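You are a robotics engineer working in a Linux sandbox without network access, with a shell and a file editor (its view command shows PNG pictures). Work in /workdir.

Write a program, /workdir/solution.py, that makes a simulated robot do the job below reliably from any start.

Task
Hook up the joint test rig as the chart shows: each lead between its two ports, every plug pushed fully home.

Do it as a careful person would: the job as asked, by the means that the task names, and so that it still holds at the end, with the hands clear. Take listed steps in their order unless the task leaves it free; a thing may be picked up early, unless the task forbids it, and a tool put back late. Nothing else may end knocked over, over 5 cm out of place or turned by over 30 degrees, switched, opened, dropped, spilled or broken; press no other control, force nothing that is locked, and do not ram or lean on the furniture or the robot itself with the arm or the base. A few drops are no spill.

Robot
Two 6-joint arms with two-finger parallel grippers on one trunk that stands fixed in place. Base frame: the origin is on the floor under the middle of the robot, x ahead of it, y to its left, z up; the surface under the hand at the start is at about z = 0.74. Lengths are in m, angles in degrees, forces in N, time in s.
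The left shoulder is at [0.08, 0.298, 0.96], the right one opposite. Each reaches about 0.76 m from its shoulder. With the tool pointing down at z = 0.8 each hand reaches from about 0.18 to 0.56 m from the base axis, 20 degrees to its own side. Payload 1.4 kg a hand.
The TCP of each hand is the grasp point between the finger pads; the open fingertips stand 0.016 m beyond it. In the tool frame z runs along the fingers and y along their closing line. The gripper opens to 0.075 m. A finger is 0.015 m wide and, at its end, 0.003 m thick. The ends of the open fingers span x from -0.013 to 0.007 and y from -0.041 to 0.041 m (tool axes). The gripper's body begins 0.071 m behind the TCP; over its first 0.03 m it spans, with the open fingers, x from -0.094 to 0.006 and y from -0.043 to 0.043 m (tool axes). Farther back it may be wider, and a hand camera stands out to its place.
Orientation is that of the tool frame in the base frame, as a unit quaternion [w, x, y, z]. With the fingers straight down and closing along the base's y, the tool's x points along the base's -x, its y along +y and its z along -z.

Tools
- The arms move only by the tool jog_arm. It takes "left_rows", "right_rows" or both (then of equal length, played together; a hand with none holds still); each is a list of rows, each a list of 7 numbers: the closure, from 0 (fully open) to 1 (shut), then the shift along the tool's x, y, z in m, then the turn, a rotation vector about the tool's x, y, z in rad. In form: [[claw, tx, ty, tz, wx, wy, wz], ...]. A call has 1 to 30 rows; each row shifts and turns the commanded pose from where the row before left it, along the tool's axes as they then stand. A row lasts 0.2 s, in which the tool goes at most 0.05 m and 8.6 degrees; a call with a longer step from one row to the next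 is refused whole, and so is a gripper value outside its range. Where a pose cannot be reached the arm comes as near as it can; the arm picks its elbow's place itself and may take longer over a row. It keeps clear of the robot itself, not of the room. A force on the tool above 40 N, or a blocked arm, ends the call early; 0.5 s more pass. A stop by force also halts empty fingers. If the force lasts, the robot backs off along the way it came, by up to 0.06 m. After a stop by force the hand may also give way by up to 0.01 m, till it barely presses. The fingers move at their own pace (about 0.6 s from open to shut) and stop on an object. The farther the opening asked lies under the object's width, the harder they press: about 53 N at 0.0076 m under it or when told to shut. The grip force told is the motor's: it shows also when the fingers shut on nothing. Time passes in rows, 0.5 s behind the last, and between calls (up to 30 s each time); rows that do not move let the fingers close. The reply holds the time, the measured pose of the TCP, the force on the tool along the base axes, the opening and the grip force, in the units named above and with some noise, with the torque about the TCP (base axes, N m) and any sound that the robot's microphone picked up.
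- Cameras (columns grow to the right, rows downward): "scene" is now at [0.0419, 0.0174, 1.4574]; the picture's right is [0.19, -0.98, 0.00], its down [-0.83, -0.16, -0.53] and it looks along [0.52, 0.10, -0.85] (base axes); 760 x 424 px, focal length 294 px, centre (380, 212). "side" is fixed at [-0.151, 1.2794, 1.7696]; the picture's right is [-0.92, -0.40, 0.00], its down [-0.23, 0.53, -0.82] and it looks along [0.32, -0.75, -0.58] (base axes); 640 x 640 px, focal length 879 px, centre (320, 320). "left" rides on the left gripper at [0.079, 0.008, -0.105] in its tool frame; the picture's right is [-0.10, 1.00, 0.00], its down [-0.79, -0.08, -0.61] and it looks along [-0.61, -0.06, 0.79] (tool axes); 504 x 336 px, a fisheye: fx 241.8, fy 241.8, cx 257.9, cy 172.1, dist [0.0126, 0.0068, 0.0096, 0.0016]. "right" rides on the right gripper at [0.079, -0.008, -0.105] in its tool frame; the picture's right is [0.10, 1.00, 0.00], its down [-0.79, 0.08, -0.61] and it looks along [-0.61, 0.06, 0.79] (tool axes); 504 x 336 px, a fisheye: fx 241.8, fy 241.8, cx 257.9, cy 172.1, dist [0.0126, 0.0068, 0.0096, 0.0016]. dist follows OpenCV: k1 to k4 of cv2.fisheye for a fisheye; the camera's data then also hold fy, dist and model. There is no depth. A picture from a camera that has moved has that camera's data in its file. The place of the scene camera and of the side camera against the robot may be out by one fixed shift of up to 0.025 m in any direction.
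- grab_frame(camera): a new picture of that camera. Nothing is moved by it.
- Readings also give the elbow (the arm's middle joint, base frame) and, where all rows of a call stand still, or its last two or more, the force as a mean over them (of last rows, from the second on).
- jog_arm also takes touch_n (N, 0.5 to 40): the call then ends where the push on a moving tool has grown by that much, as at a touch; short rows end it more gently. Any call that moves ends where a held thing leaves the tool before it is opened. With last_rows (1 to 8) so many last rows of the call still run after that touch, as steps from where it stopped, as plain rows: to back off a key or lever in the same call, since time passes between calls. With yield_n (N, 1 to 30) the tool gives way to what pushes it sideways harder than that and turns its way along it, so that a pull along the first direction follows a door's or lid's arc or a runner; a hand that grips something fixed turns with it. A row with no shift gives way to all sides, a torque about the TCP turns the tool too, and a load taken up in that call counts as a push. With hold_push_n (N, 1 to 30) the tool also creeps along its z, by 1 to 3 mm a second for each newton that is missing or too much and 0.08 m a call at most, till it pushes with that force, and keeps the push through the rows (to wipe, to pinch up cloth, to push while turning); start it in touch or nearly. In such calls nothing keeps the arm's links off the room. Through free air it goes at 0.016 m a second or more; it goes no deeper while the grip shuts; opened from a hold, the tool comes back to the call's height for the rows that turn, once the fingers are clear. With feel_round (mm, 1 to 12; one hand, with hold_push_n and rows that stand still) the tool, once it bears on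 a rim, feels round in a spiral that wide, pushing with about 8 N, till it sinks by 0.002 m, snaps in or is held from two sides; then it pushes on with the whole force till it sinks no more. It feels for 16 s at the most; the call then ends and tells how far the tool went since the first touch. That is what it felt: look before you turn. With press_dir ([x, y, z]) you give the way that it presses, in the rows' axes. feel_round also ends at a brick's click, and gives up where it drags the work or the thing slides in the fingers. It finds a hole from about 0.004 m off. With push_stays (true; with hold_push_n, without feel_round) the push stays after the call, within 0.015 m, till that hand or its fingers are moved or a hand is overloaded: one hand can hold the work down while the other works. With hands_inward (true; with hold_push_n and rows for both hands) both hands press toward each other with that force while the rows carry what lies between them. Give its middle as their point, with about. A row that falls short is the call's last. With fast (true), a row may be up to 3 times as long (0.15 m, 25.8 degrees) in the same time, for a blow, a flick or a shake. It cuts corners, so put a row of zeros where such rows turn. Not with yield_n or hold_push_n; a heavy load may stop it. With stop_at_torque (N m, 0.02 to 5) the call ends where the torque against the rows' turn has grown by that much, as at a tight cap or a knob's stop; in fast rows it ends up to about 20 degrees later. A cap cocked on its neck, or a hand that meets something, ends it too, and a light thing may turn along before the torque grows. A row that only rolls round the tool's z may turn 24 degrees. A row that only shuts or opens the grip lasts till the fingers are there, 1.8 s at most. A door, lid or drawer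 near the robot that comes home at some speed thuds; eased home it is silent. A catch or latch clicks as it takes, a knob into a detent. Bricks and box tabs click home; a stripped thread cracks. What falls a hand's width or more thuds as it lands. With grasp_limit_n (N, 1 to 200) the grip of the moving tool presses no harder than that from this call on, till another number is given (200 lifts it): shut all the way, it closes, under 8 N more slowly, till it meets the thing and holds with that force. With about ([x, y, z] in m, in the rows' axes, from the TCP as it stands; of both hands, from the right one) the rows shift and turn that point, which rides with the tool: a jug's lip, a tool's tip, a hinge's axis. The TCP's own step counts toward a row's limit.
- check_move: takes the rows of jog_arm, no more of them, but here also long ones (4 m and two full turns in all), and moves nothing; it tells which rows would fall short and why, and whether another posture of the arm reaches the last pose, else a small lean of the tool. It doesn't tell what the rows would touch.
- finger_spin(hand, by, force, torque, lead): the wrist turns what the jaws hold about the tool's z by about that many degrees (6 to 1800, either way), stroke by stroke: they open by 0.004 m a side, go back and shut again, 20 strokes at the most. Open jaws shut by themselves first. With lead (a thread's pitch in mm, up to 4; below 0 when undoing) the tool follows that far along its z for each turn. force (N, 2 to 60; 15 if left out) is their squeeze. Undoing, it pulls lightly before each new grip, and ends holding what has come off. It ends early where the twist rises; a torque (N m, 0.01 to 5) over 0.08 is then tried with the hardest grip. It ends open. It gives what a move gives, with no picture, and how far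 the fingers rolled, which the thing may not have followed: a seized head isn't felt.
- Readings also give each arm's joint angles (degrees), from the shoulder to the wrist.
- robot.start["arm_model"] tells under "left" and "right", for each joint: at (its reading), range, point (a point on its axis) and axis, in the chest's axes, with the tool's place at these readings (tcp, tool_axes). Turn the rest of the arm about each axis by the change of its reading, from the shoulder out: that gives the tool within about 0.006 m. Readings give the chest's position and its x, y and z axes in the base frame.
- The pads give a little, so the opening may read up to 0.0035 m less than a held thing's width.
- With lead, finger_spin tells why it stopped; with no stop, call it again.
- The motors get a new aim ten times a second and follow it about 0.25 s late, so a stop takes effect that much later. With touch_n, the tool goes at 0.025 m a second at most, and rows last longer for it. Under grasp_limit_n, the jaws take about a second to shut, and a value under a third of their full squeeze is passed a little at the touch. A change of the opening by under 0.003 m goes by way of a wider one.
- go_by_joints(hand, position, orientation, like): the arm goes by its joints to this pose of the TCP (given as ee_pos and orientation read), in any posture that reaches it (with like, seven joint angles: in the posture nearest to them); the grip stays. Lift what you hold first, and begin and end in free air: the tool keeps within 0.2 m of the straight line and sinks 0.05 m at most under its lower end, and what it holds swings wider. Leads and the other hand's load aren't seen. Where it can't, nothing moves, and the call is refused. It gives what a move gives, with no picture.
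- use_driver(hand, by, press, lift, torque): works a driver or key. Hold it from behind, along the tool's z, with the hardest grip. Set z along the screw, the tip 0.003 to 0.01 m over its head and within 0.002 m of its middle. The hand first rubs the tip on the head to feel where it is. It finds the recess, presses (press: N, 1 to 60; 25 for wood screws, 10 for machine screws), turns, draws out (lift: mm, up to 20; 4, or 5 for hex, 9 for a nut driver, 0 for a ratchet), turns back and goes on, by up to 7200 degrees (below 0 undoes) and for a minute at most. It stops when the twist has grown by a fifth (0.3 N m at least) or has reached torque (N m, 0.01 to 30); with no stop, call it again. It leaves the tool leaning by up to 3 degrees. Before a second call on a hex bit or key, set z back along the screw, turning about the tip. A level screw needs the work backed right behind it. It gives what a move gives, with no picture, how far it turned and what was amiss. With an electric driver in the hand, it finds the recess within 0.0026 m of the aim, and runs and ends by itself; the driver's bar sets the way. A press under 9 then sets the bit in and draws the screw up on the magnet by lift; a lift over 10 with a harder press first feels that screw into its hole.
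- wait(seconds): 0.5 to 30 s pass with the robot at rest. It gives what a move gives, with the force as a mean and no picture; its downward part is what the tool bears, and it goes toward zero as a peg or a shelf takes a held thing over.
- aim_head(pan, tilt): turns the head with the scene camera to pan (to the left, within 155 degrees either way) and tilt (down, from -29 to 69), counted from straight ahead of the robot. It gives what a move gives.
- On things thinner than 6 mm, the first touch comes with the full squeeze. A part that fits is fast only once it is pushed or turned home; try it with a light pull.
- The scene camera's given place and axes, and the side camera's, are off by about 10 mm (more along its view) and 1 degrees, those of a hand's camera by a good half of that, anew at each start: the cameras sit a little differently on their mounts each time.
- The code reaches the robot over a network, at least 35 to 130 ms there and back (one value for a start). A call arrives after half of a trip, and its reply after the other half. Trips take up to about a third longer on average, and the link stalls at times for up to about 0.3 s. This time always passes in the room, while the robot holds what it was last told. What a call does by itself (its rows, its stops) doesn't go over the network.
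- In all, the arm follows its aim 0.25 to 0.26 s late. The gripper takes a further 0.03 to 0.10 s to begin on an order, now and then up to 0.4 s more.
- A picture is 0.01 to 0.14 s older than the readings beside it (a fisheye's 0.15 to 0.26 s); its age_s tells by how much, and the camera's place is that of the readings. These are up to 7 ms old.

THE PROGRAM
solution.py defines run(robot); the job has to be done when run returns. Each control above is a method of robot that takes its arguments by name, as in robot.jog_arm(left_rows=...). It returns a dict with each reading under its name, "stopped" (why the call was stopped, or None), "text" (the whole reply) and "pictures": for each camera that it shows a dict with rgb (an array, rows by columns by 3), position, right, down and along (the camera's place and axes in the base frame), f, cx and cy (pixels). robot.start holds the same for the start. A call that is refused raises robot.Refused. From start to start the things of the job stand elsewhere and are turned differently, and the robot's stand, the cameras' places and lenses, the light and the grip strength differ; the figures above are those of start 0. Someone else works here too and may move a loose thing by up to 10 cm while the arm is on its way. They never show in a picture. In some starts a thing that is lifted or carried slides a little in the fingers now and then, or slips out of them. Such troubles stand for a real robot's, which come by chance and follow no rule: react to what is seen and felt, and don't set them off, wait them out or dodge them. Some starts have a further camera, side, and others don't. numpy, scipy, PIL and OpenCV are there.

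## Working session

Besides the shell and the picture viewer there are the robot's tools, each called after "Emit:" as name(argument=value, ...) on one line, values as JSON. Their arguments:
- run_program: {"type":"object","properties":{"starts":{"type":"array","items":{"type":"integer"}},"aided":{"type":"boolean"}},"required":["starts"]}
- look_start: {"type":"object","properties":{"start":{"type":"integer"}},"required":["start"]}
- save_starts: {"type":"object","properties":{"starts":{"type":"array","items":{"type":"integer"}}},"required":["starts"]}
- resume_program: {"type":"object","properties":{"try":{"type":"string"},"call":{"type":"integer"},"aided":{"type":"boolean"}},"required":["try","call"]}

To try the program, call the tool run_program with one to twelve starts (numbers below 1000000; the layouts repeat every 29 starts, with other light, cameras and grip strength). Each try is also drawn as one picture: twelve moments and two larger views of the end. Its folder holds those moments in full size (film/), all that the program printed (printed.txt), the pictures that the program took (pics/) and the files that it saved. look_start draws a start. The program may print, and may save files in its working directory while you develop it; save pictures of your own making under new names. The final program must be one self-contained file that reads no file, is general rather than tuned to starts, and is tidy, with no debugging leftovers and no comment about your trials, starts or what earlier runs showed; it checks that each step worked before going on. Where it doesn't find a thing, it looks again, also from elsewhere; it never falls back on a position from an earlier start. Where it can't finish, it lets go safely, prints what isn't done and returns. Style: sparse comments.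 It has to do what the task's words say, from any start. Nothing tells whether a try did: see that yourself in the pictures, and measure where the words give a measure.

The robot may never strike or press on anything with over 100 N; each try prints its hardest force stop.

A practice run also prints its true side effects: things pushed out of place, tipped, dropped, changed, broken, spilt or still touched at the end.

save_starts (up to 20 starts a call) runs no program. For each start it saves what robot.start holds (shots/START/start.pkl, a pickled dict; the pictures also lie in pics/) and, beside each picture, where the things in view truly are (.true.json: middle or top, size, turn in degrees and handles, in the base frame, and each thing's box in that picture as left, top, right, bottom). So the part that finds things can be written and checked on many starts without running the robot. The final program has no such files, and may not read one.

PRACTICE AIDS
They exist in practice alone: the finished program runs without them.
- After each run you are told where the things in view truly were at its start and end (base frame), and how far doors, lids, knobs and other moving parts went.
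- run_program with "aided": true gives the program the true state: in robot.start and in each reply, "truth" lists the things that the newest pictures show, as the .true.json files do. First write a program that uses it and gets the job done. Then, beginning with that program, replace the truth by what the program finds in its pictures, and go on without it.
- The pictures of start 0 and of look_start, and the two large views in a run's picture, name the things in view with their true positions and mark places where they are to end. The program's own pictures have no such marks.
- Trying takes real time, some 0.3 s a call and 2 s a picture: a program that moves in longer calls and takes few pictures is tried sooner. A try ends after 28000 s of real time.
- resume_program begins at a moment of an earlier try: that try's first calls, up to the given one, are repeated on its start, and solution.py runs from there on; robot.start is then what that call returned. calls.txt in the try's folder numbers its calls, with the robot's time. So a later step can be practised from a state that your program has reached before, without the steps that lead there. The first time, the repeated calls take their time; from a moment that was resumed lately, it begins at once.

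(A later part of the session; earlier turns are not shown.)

```bash
cd /workdir && cat src/e_arm.py src/f_grips.py
```

```text
# ---------------------------------------------------------------- an arm

JOINTS = [0, 1, 3, 4, 5, 6]
STIFFNESS = np.array([80.0, 80, 80, 10, 10, 10])
FRICTION_LAG = np.array([0.38, 1.25, 1.0, 0.8, 0.62, 0.55]) * DEG
SAG = np.array([0, -0.12, 0, -0.2, 0, 0]) * DEG
DITHER = np.array([0.5, 1.2, -0.9, 0.9, 0.7, 0.7]) * DEG
FULL_OPENING = 75 * MM
# The back of the hand camera has to stay ahead of the robot's stand or above it.
CAMERA_BACK, STAND_X, STAND_Z = (0.079, 0, -0.125), 0.18, 0.88


def hand_axes(yaw, tilt):
    """Fingers down, then leaning forward by tilt, with forward turned by yaw."""
    return rotation([0, 0, yaw]) @ rotation([0, -tilt, 0]) @ np.diag([-1.0, 1, -1])


def heading_of(tool):
    return np.arctan2(-tool[0, 1], tool[1, 1])


def shaken(commands):
    """Joint commands with a fading shake on top, which frees the joints from their friction."""
    sizes = np.linspace(1.0, 0.8, len(commands))
    rows = [q + (-1) ** k * size * DITHER for k, (q, size) in enumerate(zip(commands, sizes))]
    return [row for row in rows for _ in range(2)] + [commands[-1]] * 2


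class Chain:
    def __init__(self, start, side):
        model = start['arm_model'][side]
        chest = pose(start['chest position'], Rotation.from_matrix(np.transpose(start['chest axes'])).as_matrix())
        self.zero = np.radians(model['at'])[JOINTS]
        self.limits = np.radians(model['range'])[JOINTS]
        self.points = apply(chest, np.array(model['point'])[JOINTS])
        self.axes = unit(np.array(model['axis'])[JOINTS] @ chest[:3, :3].T)
        self.tool = chest @ pose(model['tcp'], Rotation.from_matrix(np.transpose(model['tool_axes'])).as_matrix())

    def forward(self, q):
        """The tool's pose and the Jacobian of its origin."""
        T, axes, points = np.eye(4), [], []
        turns = Rotation.from_rotvec(self.axes * (q - self.zero)[:, None]).as_matrix()
        for axis, point, turn in zip(self.axes, self.points, turns):
            axes.append(T[:3, :3] @ axis)
            points.append(apply(T, point))
            T = T @ pose(point - turn @ point, turn)
        T = T @ self.tool
        return T, np.vstack([np.cross(axes, T[:3, 3] - points).T, np.transpose(axes)])

    def solve(self, goal, q):
        """Joint angles for a tool pose, near q, and by how much they miss it (m)."""
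        for _ in range(40):
            T, J = self.forward(q)
            error = np.r_[goal[:3, 3] - T[:3, 3], rotation_vector(goal[:3, :3] @ T[:3, :3].T)]
            if np.abs(error).max() < 2e-6:
                break
            step = np.linalg.solve(J.T @ J + 1e-5 * np.eye(6), J.T @ error)
            q = np.clip(q + step * min(1, 0.3 / np.abs(step).max()), *self.limits.T)
        return q, np.linalg.norm(error * [1, 1, 1, 0.2, 0.2, 0.2])


def read_pose(reply, side):
    w, x, y, z = reply[side + '_orientation']
    return pose(reply[side + '_ee_pos'], Rotation.from_quat([x, y, z, w]).as_matrix())


class Trouble(Exception):
    """A step did not work; the caller tries again or gives up."""


class Tracker:
    """Kalman filter for the rig's place (x, y, z, yaw) and the joints' offsets, as one hand camera sees them."""

    def __init__(self, chain, rig):
        self.chain = chain
        self.state = np.r_[rig[:3, 3], yaw_of(rig), np.zeros(6)]
        self.covariance = np.diag([20 * MM, 20 * MM, 4 * MM, 2.5 * DEG] + [0.8 * DEG] * 3 + [3 * DEG] * 3) ** 2
        self.last = None
        self.locked = False
        self.random = np.random.default_rng(0)

    def rig(self, state=None):
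        return flat_pose(*(self.state if state is None else state)[:4])

    def tool(self, q, state=None):
        state = self.state if state is None else state
        return inverse(self.rig(state)) @ self.chain.forward(q + state[4:])[0]

    def joints(self, tool, near):
        q, miss = self.chain.solve(self.rig() @ tool, near + self.state[4:])
        return q - self.state[4:], miss

    def update(self, picture, q, mount, taken):
        """The camera's pose in the rig frame, and whether the picture confirmed it."""
        if self.last is not None:
            moved = np.linalg.norm(q - self.last)
            drift = np.array([0.15, 0.15, 0.15, 0.3, 0.3, 0.3]) * DEG * np.sqrt(0.05 + 4 * moved)
            self.covariance[4:, 4:] += np.diag(drift ** 2)
        self.last = q
        camera = self.tool(q) @ mount
        slope = np.column_stack([pose_step(inverse(camera) @ self.tool(q, self.state + step) @ mount) / 1e-5
                                 for step in 1e-5 * np.eye(10)])
        prior = slope @ self.covariance @ slope.T + np.diag([0.3 * MM] * 3 + [0.1 * DEG] * 3) ** 2
        support, step, left = fit_rig(picture, camera, prior, np.zeros(6), taken)
        needed = 0.5 if self.locked else 0.7
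        for _ in range(3 if self.locked else 6):
            if support > needed + 0.1:
                break
            start = search_rig(picture, camera, (4 if self.locked else 1) * prior, self.random)
            fit = fit_rig(picture, camera, prior, start, taken)
            if fit[0] > support + 0.02:
                support, step, left = fit
        if support < needed:
            return camera, 0
        gain = self.covariance @ slope.T @ np.linalg.inv(prior)
        self.state = self.state + gain @ step
        self.covariance = self.covariance - gain @ (prior - left) @ gain.T
        self.locked = True
        return camera @ small_pose(step), support


class Arm:
    """Moves one arm in the rig frame, allowing for its soft and sticky joints."""

    def __init__(self, robot, side):
        self.robot, self.side = robot, side
        self.sign = 1 if side == 'left' else -1
        self.chain = Chain(robot.start, side)
        self.tracker = None
        self.claw = 0.0
        self.lag = np.zeros(6)
        self.sounds = ''
        self.parked = False
        self.note(robot.start)
        picture = Picture(robot.start['pictures'][side])
        self.given_mount = inverse(self.reading) @ picture.given
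        self.mount, _ = fit_mount(picture, self.given_mount, self.opening)
        self.command, self.aim = self.reading, self.q

    def note(self, reply):
        self.reply = reply
        self.reading = read_pose(reply, self.side)
        self.q = self.chain.solve(self.reading, np.radians(reply[self.side + '_joint angles'])[JOINTS])[0]
        self.opening = reply[self.side + '_gripper_width']
        self.sounds += ''.join(line for line in reply['text'].splitlines() if line.startswith('heard'))

    def park(self):
        """Goes aside through free air; this also fixes the commanded pose."""
        for x, y, z in ((0.28, 0.42, 1.0), (0.3, 0.36, 1.02), (0.3, 0.3, 0.98)):
            goal = pose((x, y * self.sign, z), hand_axes(0, 10 * DEG))
            orientation = np.roll(Rotation.from_matrix(goal[:3, :3]).as_quat(), 1).tolist()
            with contextlib.suppress(self.robot.Refused):
                self.note(self.robot.go_by_joints(hand=self.side, position=goal[:3, 3].tolist(), orientation=orientation))
                self.heed_stop()
                self.command, self.aim, self.lag, self.parked = goal, self.q, np.zeros(6), True
                return
        raise Trouble(f'the {self.side} arm cannot go aside')

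    def heed_stop(self):
        if self.reply['stopped']:
            self.command, self.aim, self.lag = self.reading, self.q, np.zeros(6)
            raise Trouble(self.reply['stopped'])

    def play(self, commands, **options):
        """Sends joint commands, one to a row."""
        self.parked = False
        rows = []
        for q in commands:
            step = pose_step(inverse(self.command) @ self.chain.forward(q + SAG)[0])
            count = int(max(np.linalg.norm(step[:3]) / 0.048, np.linalg.norm(step[3:]) / (8.3 * DEG))) + 1
            first = self.command
            for k in range(1, count + 1):
                goal = first @ small_pose(step * k / count)
                rows.append([float(self.claw), *pose_step(inverse(self.command) @ goal).tolist()])
                self.command = goal
        for first in range(0, len(rows), 30):
            self.note(self.robot.jog_arm(**{self.side + '_rows': rows[first:first + 30]}, **options))
            self.heed_stop()

    def tool(self):
        return self.tracker.tool(self.q)

    def shoulder(self):
        return apply(inverse(self.tracker.rig()), self.chain.points[0])

    def ease(self, tool):
        """How far (rad) the joints stay from their limits, from a stretched elbow and from the stand at this pose."""
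        x, y = apply(self.tracker.rig(), tool[:3, 3])[:2] - self.chain.points[0, :2]
        turn = np.arctan2(y, x)
        q, miss = self.tracker.joints(tool, np.array([turn, 0.5, 1.7, 0.5, 1.57, np.clip(turn - heading_of(tool), -1.8, 1.8)]))
        x, _, z = apply(self.chain.forward(q)[0], CAMERA_BACK)
        margins = np.r_[q - self.chain.limits[:, 0], self.chain.limits[:, 1] - q, q[2] - 52 * DEG, 15 * max(x - STAND_X, z - STAND_Z)]
        return margins.min() if miss < MM else -1.0

    def path(self, goal, speed, strict):
        """Joint angles along a straight line from the present aim."""
        first = self.tracker.tool(self.aim)
        step = pose_step(inverse(first) @ goal)
        count = int(max(np.linalg.norm(step[:3]) / (0.2 * speed), np.linalg.norm(step[3:]) / (6 * DEG))) + 1
        path = [self.aim]
        for share in np.arange(1, count + 1) / count:
            q, miss = self.tracker.joints(between(first, goal, share), path[-1])
            path.append(q)
        if strict and miss > 2 * MM:
            raise Trouble('out of reach')
        return path[1:]

    def move(self, *goals, speed=0.15, strict=True):
        """Follows straight lines, each joint's command running ahead by its friction."""
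        commands, here, before = [], self.q, self.aim
        try:
            for goal in goals:
                for q in self.path(goal, speed, strict):
                    commands.append(q + FRICTION_LAG * np.clip((q - here) / (0.15 * DEG), -1, 1))
                    here = self.aim = q
        except Trouble:
            self.aim = before
            raise
        self.lag = np.zeros(6)
        self.play(commands + [commands[-1]] * 2 + [self.aim])
        if np.linalg.norm((self.command - self.reading)[:3, 3]) > 35 * MM:
            self.command, self.aim = self.reading, self.q
            raise Trouble('the arm fell short')

    def glide(self, goal, speed):
        """A move that starts and ends so softly that a hanging lead does not swing."""
        first = self.tracker.tool(self.aim)
        count = int(max(2.6, 1.5 * np.linalg.norm((goal - first)[:3, 3]) / speed) / 0.2)
        self.move(*[between(first, goal, share * share * (3 - 2 * share)) for share in np.arange(1, count + 1) / count])

    def creep(self, goal, gain=0.7):
        """One short, exact step: the command runs ahead by what the joints fell short on the steps before."""
        before, self.aim = self.aim, self.tracker.joints(goal, self.aim)[0]
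        way = np.sign(self.aim - self.q) * (np.abs(self.aim - self.q) > 0.2 * DEG)
        lag = self.lag + gain * (before - self.q) * np.any(self.lag)
        lag = np.where(way * lag < 0.6 * FRICTION_LAG * np.abs(way), 0.85 * way * FRICTION_LAG, lag)
        self.lag = np.clip(lag, -2 * FRICTION_LAG, 2 * FRICTION_LAG)
        self.play([before + (self.aim - before) * share + self.lag for share in (0.4, 0.8, 1)])

    def set_opening(self, opening):
        self.claw = 1 - opening / FULL_OPENING

    def grip(self, opening, force=200):
        self.set_opening(opening)
        self.aim, self.lag = self.q, np.zeros(6)
        self.play([self.aim] * (4 if force == 200 else 7), grasp_limit_n=force)

    def pressing(self, tool, force, point):
        """The command that holds the tool at this pose while it pushes with force at point (rig frame)."""
        self.aim, _ = self.tracker.joints(tool, self.aim)
        T, jacobian = self.chain.forward(self.aim + self.tracker.state[4:])
        axes = self.tracker.rig()[:3, :3]
        wrench = np.r_[axes @ force, axes @ np.cross(point - tool[:3, 3], force)]
        return self.aim + jacobian.T @ wrench / STIFFNESS

    def settle(self):
        """Takes out an offset from the aim that stays even when the joints are shaken free."""
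        def offset():
            return np.linalg.norm(self.chain.forward(self.aim)[0][:3, 3] - self.reading[:3, 3])

        if offset() > 6 * MM:
            log('  settle', offset() / MM)
            self.play(shaken([self.aim] * 4))
            log('  settle', offset() / MM)
            if offset() > 3.5 * MM:
                self.command = self.chain.forward(self.q + SAG)[0]
                self.play([self.aim] * 2)

    def look(self, taken):
        picture = Picture(self.robot.grab_frame(camera=self.side)['pictures'][self.side])
        whole = picture.free
        picture.free = whole & 1 - cv2.dilate(gripper_mask(picture, self.mount, self.opening), np.ones((5, 5), np.uint8))
        self.q = self.chain.solve(picture.given @ inverse(self.given_mount), self.q)[0]
        picture.expected = self.tool() @ self.mount
        picture.camera, picture.support = self.tracker.update(picture, self.q, self.mount, taken)
        sort_colours(picture)
        picture.free = whole & 1 - gripper_mask(picture, self.mount, self.opening + 2 * MM)
        return picture


# ---------------------------------------------------------------- ways to hold a plug

def hand_points():
    """Points on the outside of the hand with its fingers a little open, in the tool frame."""
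    fingers = [finger_corners(28 * MM, sign) for sign in (1, -1)]
    fingers += [(corners[1:] + corners[:-1]) / 2 for corners in fingers]
    body = itertools.product(np.linspace(-95, 8, 8), np.linspace(-43, 43, 7), (-49, -70, -100))
    camera = itertools.product((30, 50, 70, 92), (-18, 0, 18), (-120, -95))
    return np.vstack(fingers + [np.array([*body, *camera]) * MM])


HAND_POINTS = hand_points()
STRAIGHT, BEHIND, AHEAD = range(3)


def clearance(tool, seated):
    """The least distance from the hand to the rig and to the plugs that are in it."""
    boxes = np.array(BULK + [((-0.06, PORTS[name] - HALF_WIDTH, 0.024), (0, PORTS[name] + HALF_WIDTH, PORT_Z + HALF_WIDTH))
                             for name in seated])
    points = apply(tool, HAND_POINTS)[:, None]
    return np.maximum(boxes[:, 0] - points, points - boxes[:, 1]).max(2).min()


def cables_near(picture, colour, plug):
    """For each lead, how much of it shows at the points of PATCH round this plug."""
    view = inverse(picture.camera) @ plug
    pixels = picture.project(apply(view, PATCH))
    maps = {name: picture.sample(pixels, picture.maps[name]) * picture.is_free(pixels) for name in LEAD_COLOURS}
    for name, part in ((colour, BODY), ('grey', NOSE)):
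        mask = np.ones_like(picture.free)
        hull = cv2.convexHull(np.round(picture.project(apply(view, part))).astype(np.int32))
        cv2.fillConvexPoly(mask, hull, 0)
        cv2.polylines(mask, [hull], True, 0, 3)
        maps[name] *= picture.sample(pixels, mask, cv2.INTER_NEAREST)
    maps[colour][:, np.abs(PATCH[0, :, 1]) < HALF_WIDTH] = 0
    return maps


def most(cables, span, width):
    """From 0 to 1, whether a cable lies in this rectangle of PATCH."""
    x, y, _ = np.moveaxis(PATCH, 2, 0)
    return np.sort(cables[(x > span[0]) & (x < span[1]) & (y > min(width)) & (y < max(width))])[-8:].mean()


class Grip:
    """A way to hold a plug, with the fingertips' lowest corner at x = corner in the plug's frame.

    The fingers come straight down, or they come down nearly shut BEHIND or AHEAD of the plug, open there and
    slide along it, which pushes other cables out of their way."""

    def __init__(self, corner, tilt, entry=STRAIGHT, flipped=False, tail=False):
        corner, tilt = corner * MM, tilt * DEG
        self.axes = hand_axes(np.pi * flipped, tilt)
        self.tip = np.array([corner, 0, (3 if tail else 5.5) * MM - HALF_WIDTH])
        self.entry, self.tail = entry, tail
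        self.inserts = tilt > 30 * DEG and not flipped and not tail
        self.opening = (17 if tail else 27) * MM
        self.widths = np.array([2.5, 9] if tail else [14.5, 19.8]) * MM
        self.cost = abs(corner + 21 * MM) / (20 * MM) + abs(tilt - 35 * DEG) * 2.5 if self.inserts else 0.5 + flipped + tail
        self.cost += (0, 0.4, 0.7)[entry]
        extent = np.array([-14 * np.tan(tilt) - 1, 11 + 12 * np.tan(40 * DEG - tilt)]) * MM
        self.span = np.sort(corner + extent * (-1 if flipped else 1))
        self.shift, self.entry_opening = {STRAIGHT: (0, self.opening), BEHIND: (-BODY_LENGTH - MM - self.span[1], 13 * MM),
                                          AHEAD: (NOSE_LENGTH + MM - self.span[0], 3 * MM)}[entry]
        self.tool = self.on(np.eye(4))

    def on(self, plug, shift=0):
        """The hand's pose on a plug, or shifted along it; it follows the plug's pitch part of the way."""
        heading = flat_pose(*plug[:3, 3], yaw_of(plug))
        pitch = -np.arcsin(plug[2, 0])
        axes = heading[:3, :3] @ rotation([0, self.inserts * np.clip(pitch, -10 * DEG, 20 * DEG), 0]) @ self.axes
        tip = apply(heading, rotation([0, pitch, 0]) @ (self.tip * (1, 0, 0)) + (shift, 0, self.tip[2]))
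        return pose(tip - axes @ (FINGER_BACK, 0, FINGER_LEVELS[0]), axes)

    def covered(self, cables):
        """How much cable lies where the fingers close (in the middle, left and right), and where they come down."""
        inner, outer = (3 * MM, 11 * MM) if self.tail else (7 * MM, 16 * MM)
        return ([most(cables, self.span, width) for width in ((-inner, inner), (inner, outer), (-inner, -outer))]
                + [most(cables, self.span + self.shift, np.array([-1, 1]) * (self.entry_opening / 2 + 2 * MM))])

    def clutter(self, cables):
        above, left, right, entry = self.covered(cables)
        if self.entry == STRAIGHT:
            return 5 * above + 1.5 * (left + right)
        return 1.2 * above + 0.2 * (left + right) + 3 * min(left, right) * (1 - above) + 5 * entry


def hidden_top(picture, colour, view):
    """How far another cable hides the top of a held plug: at its front, in its middle and at its rear."""
    points = [[[(x + step, y, 8.5) for step in (-3, -1, 1, 3)] for y in np.arange(-6.5, 7)] for x in (-5, -14, -23)]
    pixels = picture.project(apply(view, np.array(points) * MM))
    signs = [picture.sample(pixels, picture.maps[name]) for name in LEAD_COLOURS if name not in (colour, 'grey')]
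    if colour != 'grey':
        grey, own = (chroma(LEAD_COLOURS[name]) - chroma(MAT_COLOUR) for name in ('grey', colour))
        signs.append(ramp((picture.sample(pixels, picture.tint) - grey) @ (own - grey) / np.sum((own - grey) ** 2), 0.25, 0.1))
    return cv2.blur(np.max(signs, axis=0).mean(2), (3, 1), borderType=cv2.BORDER_REPLICATE).max(1)


NOSE = np.array(list(itertools.product((0, NOSE_LENGTH), (-6 * MM, 6 * MM), (-5 * MM, 5 * MM))))
PATCH = np.array([[(x, y, 7) for y in np.arange(-18, 18.1, 1.5)] for x in np.arange(-60, 39, 1.5)]) * MM
GRIPS = [Grip(-21, 35), Grip(-17, 35), Grip(-24, 35), Grip(-19, 44),
         Grip(-21, 35, BEHIND), Grip(-24, 35, BEHIND), Grip(-19, 44, BEHIND), Grip(-20, 35, AHEAD),
         Grip(-21, 10), Grip(-12, 10), Grip(-29, 10), Grip(-24, 10, BEHIND), Grip(-17, 10, AHEAD),
         Grip(-10, 10, flipped=True), Grip(-20, 10, flipped=True), Grip(-12, 35, flipped=True),
         Grip(-15, 10, BEHIND, flipped=True), Grip(-10, 10, AHEAD, flipped=True),
         Grip(-42.5, 35, tail=True), Grip(-33.5, 3, flipped=True, tail=True)]
```

```bash
cd /workdir && cat src/g_plan.py
```

```text
# ---------------------------------------------------------------- the plan
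# The leads go in one by one. Each is lifted clear of the others by one plug and laid down again on the way
# to the port. Its left plug goes into its left port, so that the cable keeps its bend and takes no twist.

PLACES = np.array([(x, y, HALF_WIDTH) for x in (-0.075, -0.1, -0.125, -0.15, -0.18, -0.21, -0.235)
                   for y in np.arange(-0.33, 0.395, 0.01)])
PLUG_AXIS = np.array([(x * MM, 0, 0) for x in (21, 7, -7, -23)])
HANG_X, HANG_Z, HANG_PITCH = -0.075, 0.52, 55 * DEG
LANDING_X, LANDING_OUTWARD, LANDING_YAW = -0.143, 0.01, 41 * DEG
LANDINGS = np.arange(0.07, 0.151, 0.01)
DETOUR = 2.0


def lying(middle, yaw):
    return flat_pose(*middle, yaw) @ inverse(MIDDLE)


def pitched(x, y, z, yaw, pitch):
    return flat_pose(x, y, z, yaw) @ pose(axes=rotation([0, -pitch, 0]))


def side_of(port):
    """1 for the left port of its lead, -1 for the right one."""
    return np.sign(2 * PORTS[port] - sum(PORTS[name] for name in CHART[LEAD_OF[port]]))


def course(lead):
    """Points on the mat under a connected cable."""
    first, second = (PORTS[port] for port in CHART[lead])
    depth, width = (np.interp(np.linspace(0, 5, 40), np.arange(6), row)
                    for row in ((0, 0.09, 0.14, 0.18, 0.2, 0.205), (1, 1, 0.8, 0.5, 0.2, 0)))
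    return np.vstack([np.column_stack([-depth, (first + second + sign * width * (first - second)) / 2, 0 * depth])[::sign]
                      for sign in (1, -1)])


COURSES = {lead: course(lead) for lead in CHART}


def within(plug, lead):
    """Whether a plug lies inside the loop of a connected lead."""
    return cv2.pointPolygonTest(np.float32(COURSES[lead][:, :2]), plug.middle[:2].tolist(), False) > 0


def distances(points, cable):
    return np.linalg.norm((points[..., None, :] - cable)[..., :2], axis=-1).min(-1)


def cover(cable, middles, yaw, reach):
    """From 0 to 1, how near the points of a cable come to plugs that lie at these places."""
    return ramp(distances(middles[:, None] + PLUG_AXIS @ rotation([0, 0, yaw]).T, cable).min(1), reach, 0.008)


def room_cost(tool, seated):
    room = clearance(tool, seated)
    return np.inf if room < MM else 2 * ramp(room, 5 * MM, 0)


def ease_cost(arm, tool):
    ease = arm.ease(tool)
    return np.inf if ease < 2 * DEG else 1.5 * ramp(ease, 25 * DEG, 0) ** 2


def reach_cost(arm, tool, seated=()):
    return room_cost(tool, seated) + ease_cost(arm, tool)


def grip_cost(arm, plug, grip, seated):
    if plug.socket and not grip.inserts:
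        return np.inf
    failed = sum(0.4 + 0.4 * (other is arm) + 0.8 * (tried is grip) + 1.2 * (bool(tried) and tried.entry == grip.entry)
                 for other, tried in plug.failures)
    return grip.cost + failed + max(reach_cost(arm, grip.on(plug.pose, shift), seated) for shift in {0, grip.shift})


def memoized(method):
    def lookup(self, *arguments):
        if (method, arguments) not in self.memo:
            self.memo[method, arguments] = method(self, *arguments)
        return self.memo[method, arguments]
    return lookup


class Reach:
    """What it costs an arm to get at each port, at each of PLACES, and over each port's LANDINGS."""

    def __init__(self, arm):
        self.arm, tool = arm, GRIPS[0].tool
        self.ports = {port: reach_cost(arm, pose(port_point(port)) @ tool) for port in PORTS}
        self.hangs = {port: np.array([min(ease_cost(arm, pitched(HANG_X, y, HANG_Z, yaw, HANG_PITCH) @ tool)
                                          for yaw in (0, -arm.sign * 20 * DEG))
                                      for y in PORTS[port] - side_of(port) * LANDINGS]) for port in PORTS}

    def places(self):
        return np.array([reach_cost(self.arm, lying(place, 0) @ GRIPS[0].tool) for place in PLACES])


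class Plan:
    """Chooses the next step from a head picture. Sets of leads named "before" are taken as connected."""

    def __init__(self, reaches, scene, loose, seated):
        self.reaches, self.scene, self.loose, self.seated = reaches, scene, loose, seated
        self.connected = frozenset(lead for lead in CHART if not self.free_ports(lead))
        self.memo = {}

    def free_ports(self, colour):
        return [port for port in CHART[colour] if port not in self.seated]

    def partner(self, plug):
        return next((other for other in self.loose if other is not plug and other.colour == plug.colour), None)

    @memoized
    def ports_for(self, plug):
        """The free ports that suit the way the cable curls, or else the side on which the plug lies."""
        partner, ports = self.partner(plug), self.free_ports(plug.colour)
        if len(ports) == 1:
            return ports
        side = cable_curl(self.scene, plug.colour, plug.pose)
        if partner and not side:
            side = np.cross(partner.middle - plug.middle, plug.pose[:3, 0] + partner.pose[:3, 0])[2]
        return [port for port in ports if side_of(port) * side >= 0]

    def shown(self, lead, points):
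        return self.scene.sample(self.scene.project(apply(inverse(self.scene.camera), points)), self.scene.maps[lead])

    def litter(self, lead, places):
        """The share of the ground round each place that the lead takes up now."""
        patch = np.array(list(itertools.product(range(-30, 25, 4), range(-16, 17, 4), [-5]))) * MM
        return self.shown(lead, places[:, None] + patch).mean(1)

    @memoized
    def cable(self, lead):
        """Points along a connected lead: as it shows, or as it will lie."""
        if lead not in self.connected:
            return COURSES[lead]
        points = np.array([(x, y, np.interp(x, (-0.14, -0.04), (0.003, PORT_Z)))
                           for x in np.arange(-0.26, -0.05, 0.004) for y in np.arange(-0.33, 0.33, 0.003)])
        points = points[self.shown(lead, points) > 0.4]
        points = points[distances(points, COURSES[lead]) < 0.045]
        return np.vstack([points, COURSES[lead][distances(COURSES[lead], points) > 0.025]]) if len(points) else COURSES[lead]

    @memoized
    def grip_costs(self, arm, plug):
        return np.array([grip_cost(arm, plug, grip, self.seated) for grip in GRIPS])

    @memoized
    def hindrance(self, plug, lead, connected):
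        """For each grip, how much a lead is in the way: as it lies now, or once it has been connected."""
        if connected:
            rooms = np.array([room_cost(grip.on(plug.pose), CHART[lead]) for grip in GRIPS])
            crossed = self.shown(plug.colour, COURSES[lead]).max()
            return rooms + 3 * cover(COURSES[lead], plug.middle[None], yaw_of(plug.pose), 0.032) + 0.3 * crossed
        cables = cables_near(self.scene, plug.colour, plug.pose)[lead]
        return np.array([grip.clutter(cables) for grip in GRIPS])

    def taking(self, arm, plug, before):
        """The costs of the best grip that can put the plug in, and of the best grip of all."""
        costs = self.grip_costs(arm, plug) + sum(self.hindrance(plug, lead, lead in before - self.connected) for lead in CHART)
        return min(cost for cost, grip in zip(costs, GRIPS) if grip.inserts), costs.min()

    @memoized
    def landing_costs(self, port, before):
        """For each of LANDINGS, the cost of setting the hanging end down so far inward of the port."""
        side = side_of(port)
        places = np.array([(LANDING_X, y, HALF_WIDTH) for y in PORTS[port] - side * (LANDINGS + LANDING_OUTWARD)])
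        return 6 * np.abs(LANDINGS - 0.11) + sum(
            2.5 * cover(self.cable(lead), places, -side * LANDING_YAW, 0.038) if lead in before else 4 * self.litter(lead, places)
            for lead in CHART if lead != LEAD_OF[port])

    def landing(self, arm, port, before):
        costs = self.landing_costs(port, before) + self.reaches[arm].hangs[port]
        return costs.min(), LANDINGS[np.argmin(costs)]

    def threading(self, plug, before):
        """The cost of drawing a whole lead through under a connected one, where its far plug may hook that cable."""
        partner = self.partner(plug) or plug
        return 1.5 * any(within(plug, lead) and not within(partner, lead) for lead in before)

    def first_step(self, colour, before):
        """The cost of going on with a lead, and how: (arm, plug, port)."""
        options = []
        lifts = len(self.free_ports(colour)) == 2
        for plug in [plug for plug in self.loose if plug.colour == colour]:
            for port in self.ports_for(plug):
                ends = {arm: reach.ports[port] + (lifts and self.landing(arm, port, before)[0] + self.threading(plug, before))
                        for arm, reach in self.reaches.items()}
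                for arm, end in ends.items():
                    inserting, holding = self.taking(arm, plug, before)
                    options.append((min(inserting + end, holding + DETOUR + min(ends.values())), (arm, plug, port)))
        return min(options, key=lambda option: option[0], default=(np.inf, None))

    @memoized
    def rest(self, before):
        """The cost of the best order of the remaining leads, and that order."""
        return min(((min(self.first_step(lead, before)[0], 20) + self.rest(before | {lead})[0], [lead] + self.rest(before | {lead})[1])
                    for lead in CHART if lead not in before), default=(0, []))

    def place_costs(self, plug, port, lifted):
        """The cost of laying a plug, on its way to a port, at each of PLACES; lifted tells that the whole lead comes along."""
        x, y, _ = PLACES.T
        costs = np.interp(x, (-0.235, -0.18, -0.1, -0.075), (0.6, 0.2, 0, 0.15)) + 4 * np.abs(y - PORTS[port])
        costs += 10 * sum(self.litter(lead, PLACES) for lead in CHART if lead != plug.colour)
        for name in self.seated:
            costs += ramp(np.abs(y - PORTS[name]), 0.035, 0.015) * np.interp(x, (-0.18, -0.1), (0, 4))
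        partner = self.partner(plug)
        for other in self.loose:
            if other is not plug and not (lifted and other is partner):
                costs += 5 * ramp(np.abs(y - other.middle[1]), 0.05, 0.03) * ramp(np.abs(x - other.middle[0]), 0.075, 0.055)
        if not lifted:
            ends = [partner.middle] if partner else [port_point(name) for name in CHART[plug.colour] if name in self.seated]
            distance = np.linalg.norm(PLACES - plug.middle, axis=1)
            costs += 3 * distance + ramp(distance, 0.03, 0.015)
            costs += sum(15 * np.maximum(0, np.linalg.norm(PLACES - end, axis=1) - 0.21) for end in ends)
        return costs + np.min([reach.places + reach.ports[port] for reach in self.reaches.values()], axis=0)
```

```bash
cd /workdir && sed -n 1,340p src/h_job.py
```

```text
# ---------------------------------------------------------------- the job

PUSH_WAY = np.array([1, 0, -0.2])
PUSHES = (21, False), (25, False), (24, True), (30, False)
ENTRY_OFFSETS = np.array([(0, 0, 0), (0, 0, 0), (0, 0, -1.5), (0, 0, 1.5), (0, 1.5, 0), (0, -1.5, 0)]) * MM
REMEMBERED = 0.62
MOST_STEPS, MOST_ATTEMPTS, MOST_RESTARTS, MOST_STALLS = 60, 10, 3, 2
PORT_GROUPS = (('MOTOR', 'ENCODER', 'BRAKE'), ('X1', 'X2', 'X3')), (('STOP', 'SUPPLY'), ('X4', 'X5'))
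SEARCH_SPOTS = ((-0.1, 0.3), (-0.1, 0.15), (-0.1, 0), (-0.24, 0.15)), ((-0.1, -0.27), (-0.1, -0.12), (-0.24, -0.15))


def raised(T, height):
    return pose((0, 0, height)) @ T


def tilt_of(tool):
    return np.arctan2(-tool[2, 0], -tool[2, 2])


def off_ray(picture, point, other):
    """How far other is from the camera's ray through point."""
    eye = picture.camera[:3, 3]
    return np.linalg.norm(np.cross(unit(point - eye), other - eye))


class Plug:
    """A loose plug, or something that looked like one."""

    def __init__(self, colour, place, belief=0, socket=None):
        self.colour, self.pose, self.belief, self.socket = colour, place, belief, socket
        self.covariance = None
        self.anchored = True
        self.score, self.misses, self.failures = 0, 0, []

    @property
    def middle(self):
        return body_middle(self.pose)

    @property
    def trust(self):
        return max(self.score, self.belief) - 0.25 * self.misses


class Job:
    def __init__(self, robot):
        self.robot = robot
        self.arms = [Arm(robot, 'left'), Arm(robot, 'right')]
        self.reaches = {}
        self.seated, self.suspects = set(), set()
        self.plugs, self.unsure = [], {}
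        self.attempts, self.restarts = dict.fromkeys(CHART, 0), dict.fromkeys(CHART, 0)
        self.doubts = dict.fromkeys(PORTS, 0)
        self.head, self.searched = None, False
        self.random = np.random.default_rng(0)

    # ------------------------------------------------------------ looking

    def locate_rig(self):
        for arm in self.arms:
            arm.park()
        for pan, tilt in ((0, 55), (0, 48), (12, 60), (-12, 52)):
            self.robot.aim_head(pan=pan, tilt=tilt)
            picture = Picture(self.robot.grab_frame(camera='scene')['pictures']['scene'])
            rig = find_rig(picture)
            if rig is not None:
                camera = inverse(rig) @ picture.given
                support, step, _ = fit_rig(picture, camera, spread(8, 8, 8, 1, 1, 1), np.zeros(6))
                log('head support', support)
                if support > 0.4:
                    break
        else:
            raise Trouble('the rig was not found')
        self.head = camera @ small_pose(step)
        for arm in self.arms:
            arm.tracker = Tracker(arm.chain, rig)
            self.calibrate(arm)
            self.reaches[arm] = Reach(arm)

    def calibrate(self, arm):
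        """Looks at the rig from a few sides, till the hand camera has pinned it down twice."""
        arm.set_opening(40 * MM)
        good = 0
        for x, y, z, tilt in ((-0.2, 0.1, 0.13, 15), (-0.12, 0.14, 0.1, 35), (-0.17, 0.04, 0.12, 25), (-0.15, 0.2, 0.15, 10)):
            arm.move(pose((x, y * arm.sign, z), hand_axes(0, tilt * DEG)), speed=0.22, strict=False)
            good += arm.look(self.seated).support > 0
            if good == 2:
                break
        self.withdraw(arm)
        if not good:
            raise Trouble(f'the {arm.side} hand camera does not find the rig')

    def free_count(self, colour):
        return len(set(CHART[colour]) - self.seated)

    def register(self, picture, colour):
        """Adds the loose plugs of a colour that the picture shows to those that are known."""
        for score, place in find_plugs(picture, colour):
            middle = body_middle(place)
            if any(off_ray(picture, middle, body_middle(pose(port_point(port)))) < 14 * MM for port in self.seated & set(CHART[colour])):
                continue
            near = [p for p in self.plugs if p.colour == colour and off_ray(picture, middle, p.middle) < 25 * MM]
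            plug = next((p for p in near if off_ray(picture, middle, p.middle) < 10 * MM), None)
            if plug is None:
                plug = Plug(colour, place)
                plug.failures = max((list(p.failures) for p in near), key=len, default=[])
                self.plugs.append(plug)
            elif score > 0.65 and abs(wrap(yaw_of(place) - yaw_of(plug.pose))) > 25 * DEG:
                plug.pose = place
            plug.score = max(plug.score, score)
            if picture.dist is not None and score > 0.5:
                plug.belief = max(plug.belief, score)

    def loose(self, colour):
        plugs = sorted((p for p in self.plugs if p.colour == colour and p.trust > 0.4), key=lambda p: -p.trust)
        return plugs[:self.free_count(colour)]

    def survey(self):
        scene = Picture(self.robot.grab_frame(camera='scene')['pictures']['scene'])
        scene.camera = self.head
        sort_colours(scene)
        self.plugs = [plug for plug in self.plugs if plug.belief or plug.misses]
        for plug in self.plugs:
            plug.score = 0
        for colour in CHART:
            if self.free_count(colour):
                self.register(scene, colour)
        loose = [plug for colour in CHART for plug in self.loose(colour)]
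        for plug in self.plugs:
            plug.belief = REMEMBERED * (plug in loose)
        note('survey', scene, loose=[(p.colour, p.pose) for p in loose], scores=' '.join(f'{p.colour[:3]}{p.score:.2f}' for p in loose if p.score < 0.7))
        return scene, loose

    def overlook(self, arm, point, heading=None):
        """A picture of this place from as steeply above, and as nearly along the heading, as the arm can manage."""
        radial = point - arm.shoulder()
        easy = 0.7 * np.arctan2(radial[1], radial[0])
        turn = 0 if heading is None else np.clip(easy + wrap(2 * (heading - easy)) / 2, -60 * DEG, 60 * DEG) - easy
        views = itertools.product(np.arange(0, 51, 5) * DEG, (0, 0.3, 0.6, 1))
        for tilt, share in sorted(views, key=lambda view: view[0] + 0.5 * view[1] * abs(turn)):
            axes = hand_axes(easy + (1 - share) * turn, tilt)
            eye, ray = axes @ arm.mount[:3, 3], axes @ (-0.3, 0, 1)
            tool = pose(point - ray * (point[2] - eye[2] - 0.11) / ray[2] - eye, axes)
            if clearance(tool, self.seated) > 15 * MM and arm.ease(tool) > 6 * DEG:
                break
        arm.set_opening(50 * MM)
        arm.move(tool, speed=0.2, strict=False)
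        return arm.look(self.seated)

    def search(self):
        """Goes over the table with the hand cameras, for plugs that the head does not see."""
        for arm, spots in zip(self.arms, SEARCH_SPOTS):
            for x, y in spots:
                missing = [colour for colour in CHART if len(self.loose(colour)) < self.free_count(colour)]
                if missing:
                    picture = self.overlook(arm, np.array([x, y, HALF_WIDTH]))
                    note('search', picture)
                    for colour in missing:
                        self.register(picture, colour)
            self.withdraw(arm)

    def doubt(self, port):
        """Notes that a port holds its plug, but maybe not fully home."""
        self.seated.add(port)
        self.unsure[port] = Plug(LEAD_OF[port], pose(port_point(port)), socket=port)
        self.doubts[port] += 1

    def judge(self, picture, port):
        """True if the picture shows the plug in its port, False if it shows the port empty, else None."""
        plug = Plug(LEAD_OF[port], pose(port_point(port)))
        plug.covariance = spread(5, 0.7, 0.7, 10, 2, 3)
        seen = self.refit(picture, plug, wide=True)
        score = score_plug(picture, plug.colour, plug.pose[None])[0]
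        log('  inspect', port, seen, round(plug.pose[0, 3] / MM, 1), round(score, 2))
        if not seen or port not in self.seated and score < 0.4:
            return False if score < 0.15 else None
        if port not in self.seated or plug.pose[0, 3] < -(1 + 0.6 * self.doubts[port]) * MM:
            self.doubt(port)
        return True

    def inspect(self, wanted):
        """Looks from close by whether these ports hold their plugs, and how deep those sit."""
        for arm, groups in zip(self.arms, PORT_GROUPS):
            for group in groups:
                verdicts = {port: [] for port in group if port in wanted and port not in self.unsure}
                for back, heading in ((0.05, None), (0.035, 0), (0.07, 0.3 * arm.sign)):
                    ports = [port for port, told in verdicts.items() if not any(told) and told.count(False) <= (port in self.seated)]
                    if ports:
                        picture = self.overlook(arm, np.mean([port_point(port) for port in ports], axis=0) - (back, 0, 0), heading)
                        for port in ports if picture.support else ():
                            verdicts[port].append(self.judge(picture, port))
                self.seated -= {port for port, told in verdicts.items() if False in told and not any(told)}
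            self.withdraw(arm)
        self.suspects.clear()
        for arm in self.arms:
            arm.sounds = ''

    def refit(self, picture, plug, wide=False):
        start = search_plug(picture, plug.colour, plug.pose, plug.covariance, self.random) if wide else plug.pose
        T = inverse(picture.camera)
        view, covariance, body, relief = fit_plug(picture, plug.colour, T @ plug.pose, plug.covariance, T @ start)
        note('sight', picture, plug.colour, view, body=body, relief=relief, plug=picture.camera @ view)
        if body + 0.4 * relief < 0.6:
            return False
        plug.pose, plug.anchored = picture.camera @ view, picture.support > 0
        plug.covariance = covariance + spread(0.6, 0.6, 0.6, 0.7, 0.7, 0.7)
        return True

    def first_sight(self, arm, plug):
        """Finds the plug anew from above; gives the cables round it."""
        picture = self.overlook(arm, plug.middle, yaw_of(plug.pose))
        score, place = seek_plug(picture, plug.colour, plug.middle)
        ray = place[:3, :3].T @ unit(picture.camera[:3, 3] - body_middle(place))
        seen = Plug(plug.colour, place)
        seen.covariance = spread(2, 2, 1, 6, 10, 5)
        seen.covariance[:3, :3] += np.outer(ray, ray) * (6 * MM) ** 2
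        if score < (0.4 if self.refit(picture, seen) else 0.55):
            note('lost', picture, score=score)
            plug.misses += 1
            self.register(picture, plug.colour)
            raise Trouble('the plug is not where it was')
        plug.pose, plug.covariance = seen.pose, seen.covariance + spread(1.5, 1.5, 1.5, 2, 3, 1.5)
        plug.anchored = picture.support > 0
        return cables_near(picture, plug.colour, plug.pose)

    def next_sight(self, arm, plug, wide=False):
        picture = arm.look(self.seated)
        if not plug.anchored or not picture.support:
            plug.covariance = plug.covariance + spread(2, 2, 2, 0, 0, 1)
        if not plug.anchored:
            plug.pose = picture.camera @ inverse(picture.expected) @ plug.pose
        for growth in (1, 10, None):
            if self.refit(picture, plug, wide or growth != 1):
                return
            if growth:
                plug.covariance = plug.covariance + growth * spread(3, 3, 3, 5, 8, 5)
        plug.misses += 0.5
        raise Trouble('the plug was lost from sight')

    def measure_grip(self, arm, colour, held):
        """The plug's pose in the hand and in the rig frame."""
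        picture = arm.look(self.seated)
        view = fit_held(picture, colour, inverse(arm.mount) @ held, 1, self.random)
        if view is None:
            raise Trouble('the plug has slipped')
        note('held', picture, colour, view, held=GRIPS[0].tool @ arm.mount @ view, plug=picture.camera @ view)
        return arm.mount @ view, picture.camera @ view

    # ------------------------------------------------------------ handling

    def choose_grip(self, arm, plug, cables, port):
        def cost(grip):
            extra = DETOUR if not grip.inserts else room_cost(pose(port_point(port)) @ grip.tool, ())
            return grip_cost(arm, plug, grip, self.seated) + grip.clutter(cables) + min(extra, DETOUR)

        grip = min(GRIPS, key=cost)
        log('  grip', GRIPS.index(grip), round(cost(grip), 2), np.round(grip.covered(cables), 2))
        if cost(grip) == np.inf:
            raise Trouble('this hand cannot get at the plug')
        return grip

    def approach(self, arm, plug, grip):
        """Brings the open fingers round the plug."""
        def goal(height, shift=0):
            return raised(grip.on(plug.pose, shift), height * MM + max(0, HALF_WIDTH - plug.middle[2]) * plug.anchored)

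        arm.set_opening(grip.opening)
        arm.move(goal(95), goal(58), speed=0.15)
        self.next_sight(arm, plug, wide=True)
        if max(reach_cost(arm, goal(0, shift), self.seated) for shift in (0, grip.shift)) == np.inf:
            raise Trouble('the plug lies otherwise')
        arm.move(goal(24), speed=0.08)
        self.next_sight(arm, plug)
        if grip.shift:
            arm.set_opening(grip.entry_opening)
            arm.move(goal(24, grip.shift), speed=0.05)
        for height in (17, 11, 6, 1, -2) if grip.shift else (17, 11, 6):
            arm.creep(goal(height, grip.shift))
        if grip.shift:
            peek('entry', arm)
            arm.set_opening(grip.opening)
            for shift in np.linspace(grip.shift, 0, int(abs(grip.shift) / (8 * MM)) + 2):
                arm.creep(goal(-2, shift))
        self.next_sight(arm, plug)
        for height in (0, 0, 0, 0) if grip.shift else (3, 0.7, 0, 0, 0):
            arm.creep(goal(height))
            error = rotation([0, 0, -yaw_of(plug.pose)]) @ (arm.tool() - goal(0))[:3, 3]
            log('  creep', height, error / MM)
            if height < 1 and np.all(np.abs(error) < np.array([2, 3, 1.2]) * MM):
                break
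        if error[2] > 4.5 * MM:
            raise Trouble('the fingers rest on something')

    def close_on(self, arm, plug, grip):
        """Shuts the fingers, gently at first; gives the plug's pose in the hand and whether a cable lies on its front."""
        held = inverse(arm.tool()) @ plug.pose
        for force in (18, 200):
            arm.grip(0, force)
            log('  width', round(arm.opening / MM, 1))
            if not grip.widths[0] < arm.opening < grip.widths[1]:
                raise Trouble(f'the fingers shut to {arm.opening / MM:.1f} mm')
        nose = unit(held[:3, 0] * (1, 0, 1))
        side = np.array([0, np.sign(grip.axes[1, 1]), 0])
        view = inverse(arm.mount) @ pose(held[:3, 3] * (1, 0, 1), np.column_stack([nose, side, np.cross(nose, side)]))
        picture = arm.look(self.seated)
        if grip.inserts:
            view = fit_held(picture, plug.colour, view, 3, self.random)
        hidden = hidden_top(picture, plug.colour, view) > 0.6
        note('grasp', picture, plug.colour, view, hidden=hidden, held=GRIPS[0].tool @ arm.mount @ view)
        if hidden.all() and not grip.tail:
            raise Trouble('a cable is caught between the fingers')
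        return arm.mount @ view, hidden[0]

    def fetch(self, arm, plug, port):
        """Takes the plug and draws it out from under what lies on it; gives the grip and the plug's pose in the hand."""
        plug.failures.append((arm, None))
        cables = np.max(list(self.first_sight(arm, plug).values()), axis=0)
        grip = self.choose_grip(arm, plug, cables, port)
        plug.failures[-1] = arm, grip
        self.approach(arm, plug, grip)
        if plug.socket and np.linalg.norm(plug.pose[:3, 3] - port_point(plug.socket)) > NOSE_LENGTH:
            plug.socket = None
        held, under = self.close_on(arm, plug, grip)
        under |= grip.entry == BEHIND or most(cables, (grip.span[1] - 4 * MM, NOSE_LENGTH), (-5 * MM, 5 * MM)) > 0.5
        if under and plug.socket is None:
            back = rotation([0, 0, yaw_of(plug.pose)]) @ (grip.span[1] - NOSE_LENGTH - 14 * MM, 0, 3 * MM)
            arm.move(pose(back) @ arm.tool(), speed=0.03, strict=False)
            peek('back', arm)
        return grip, held

    def lift_off(self, arm, held, height):
        """Hand poses that bring the held plug to this height, clear of the rig."""
        first = arm.tool()
        x, _, z = (first @ held)[:3, 3]
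        second = raised(first, np.clip(height - z, 0, 20 * MM))
        if x > -25 * MM or clearance(second, self.seated) < min(clearance(first, self.seated), 5 * MM):
            second = pose((-25 * MM, 0, 3 * MM)) @ first
        return second, pose((min(0, -50 * MM - x), 0, height - z)) @ first
```

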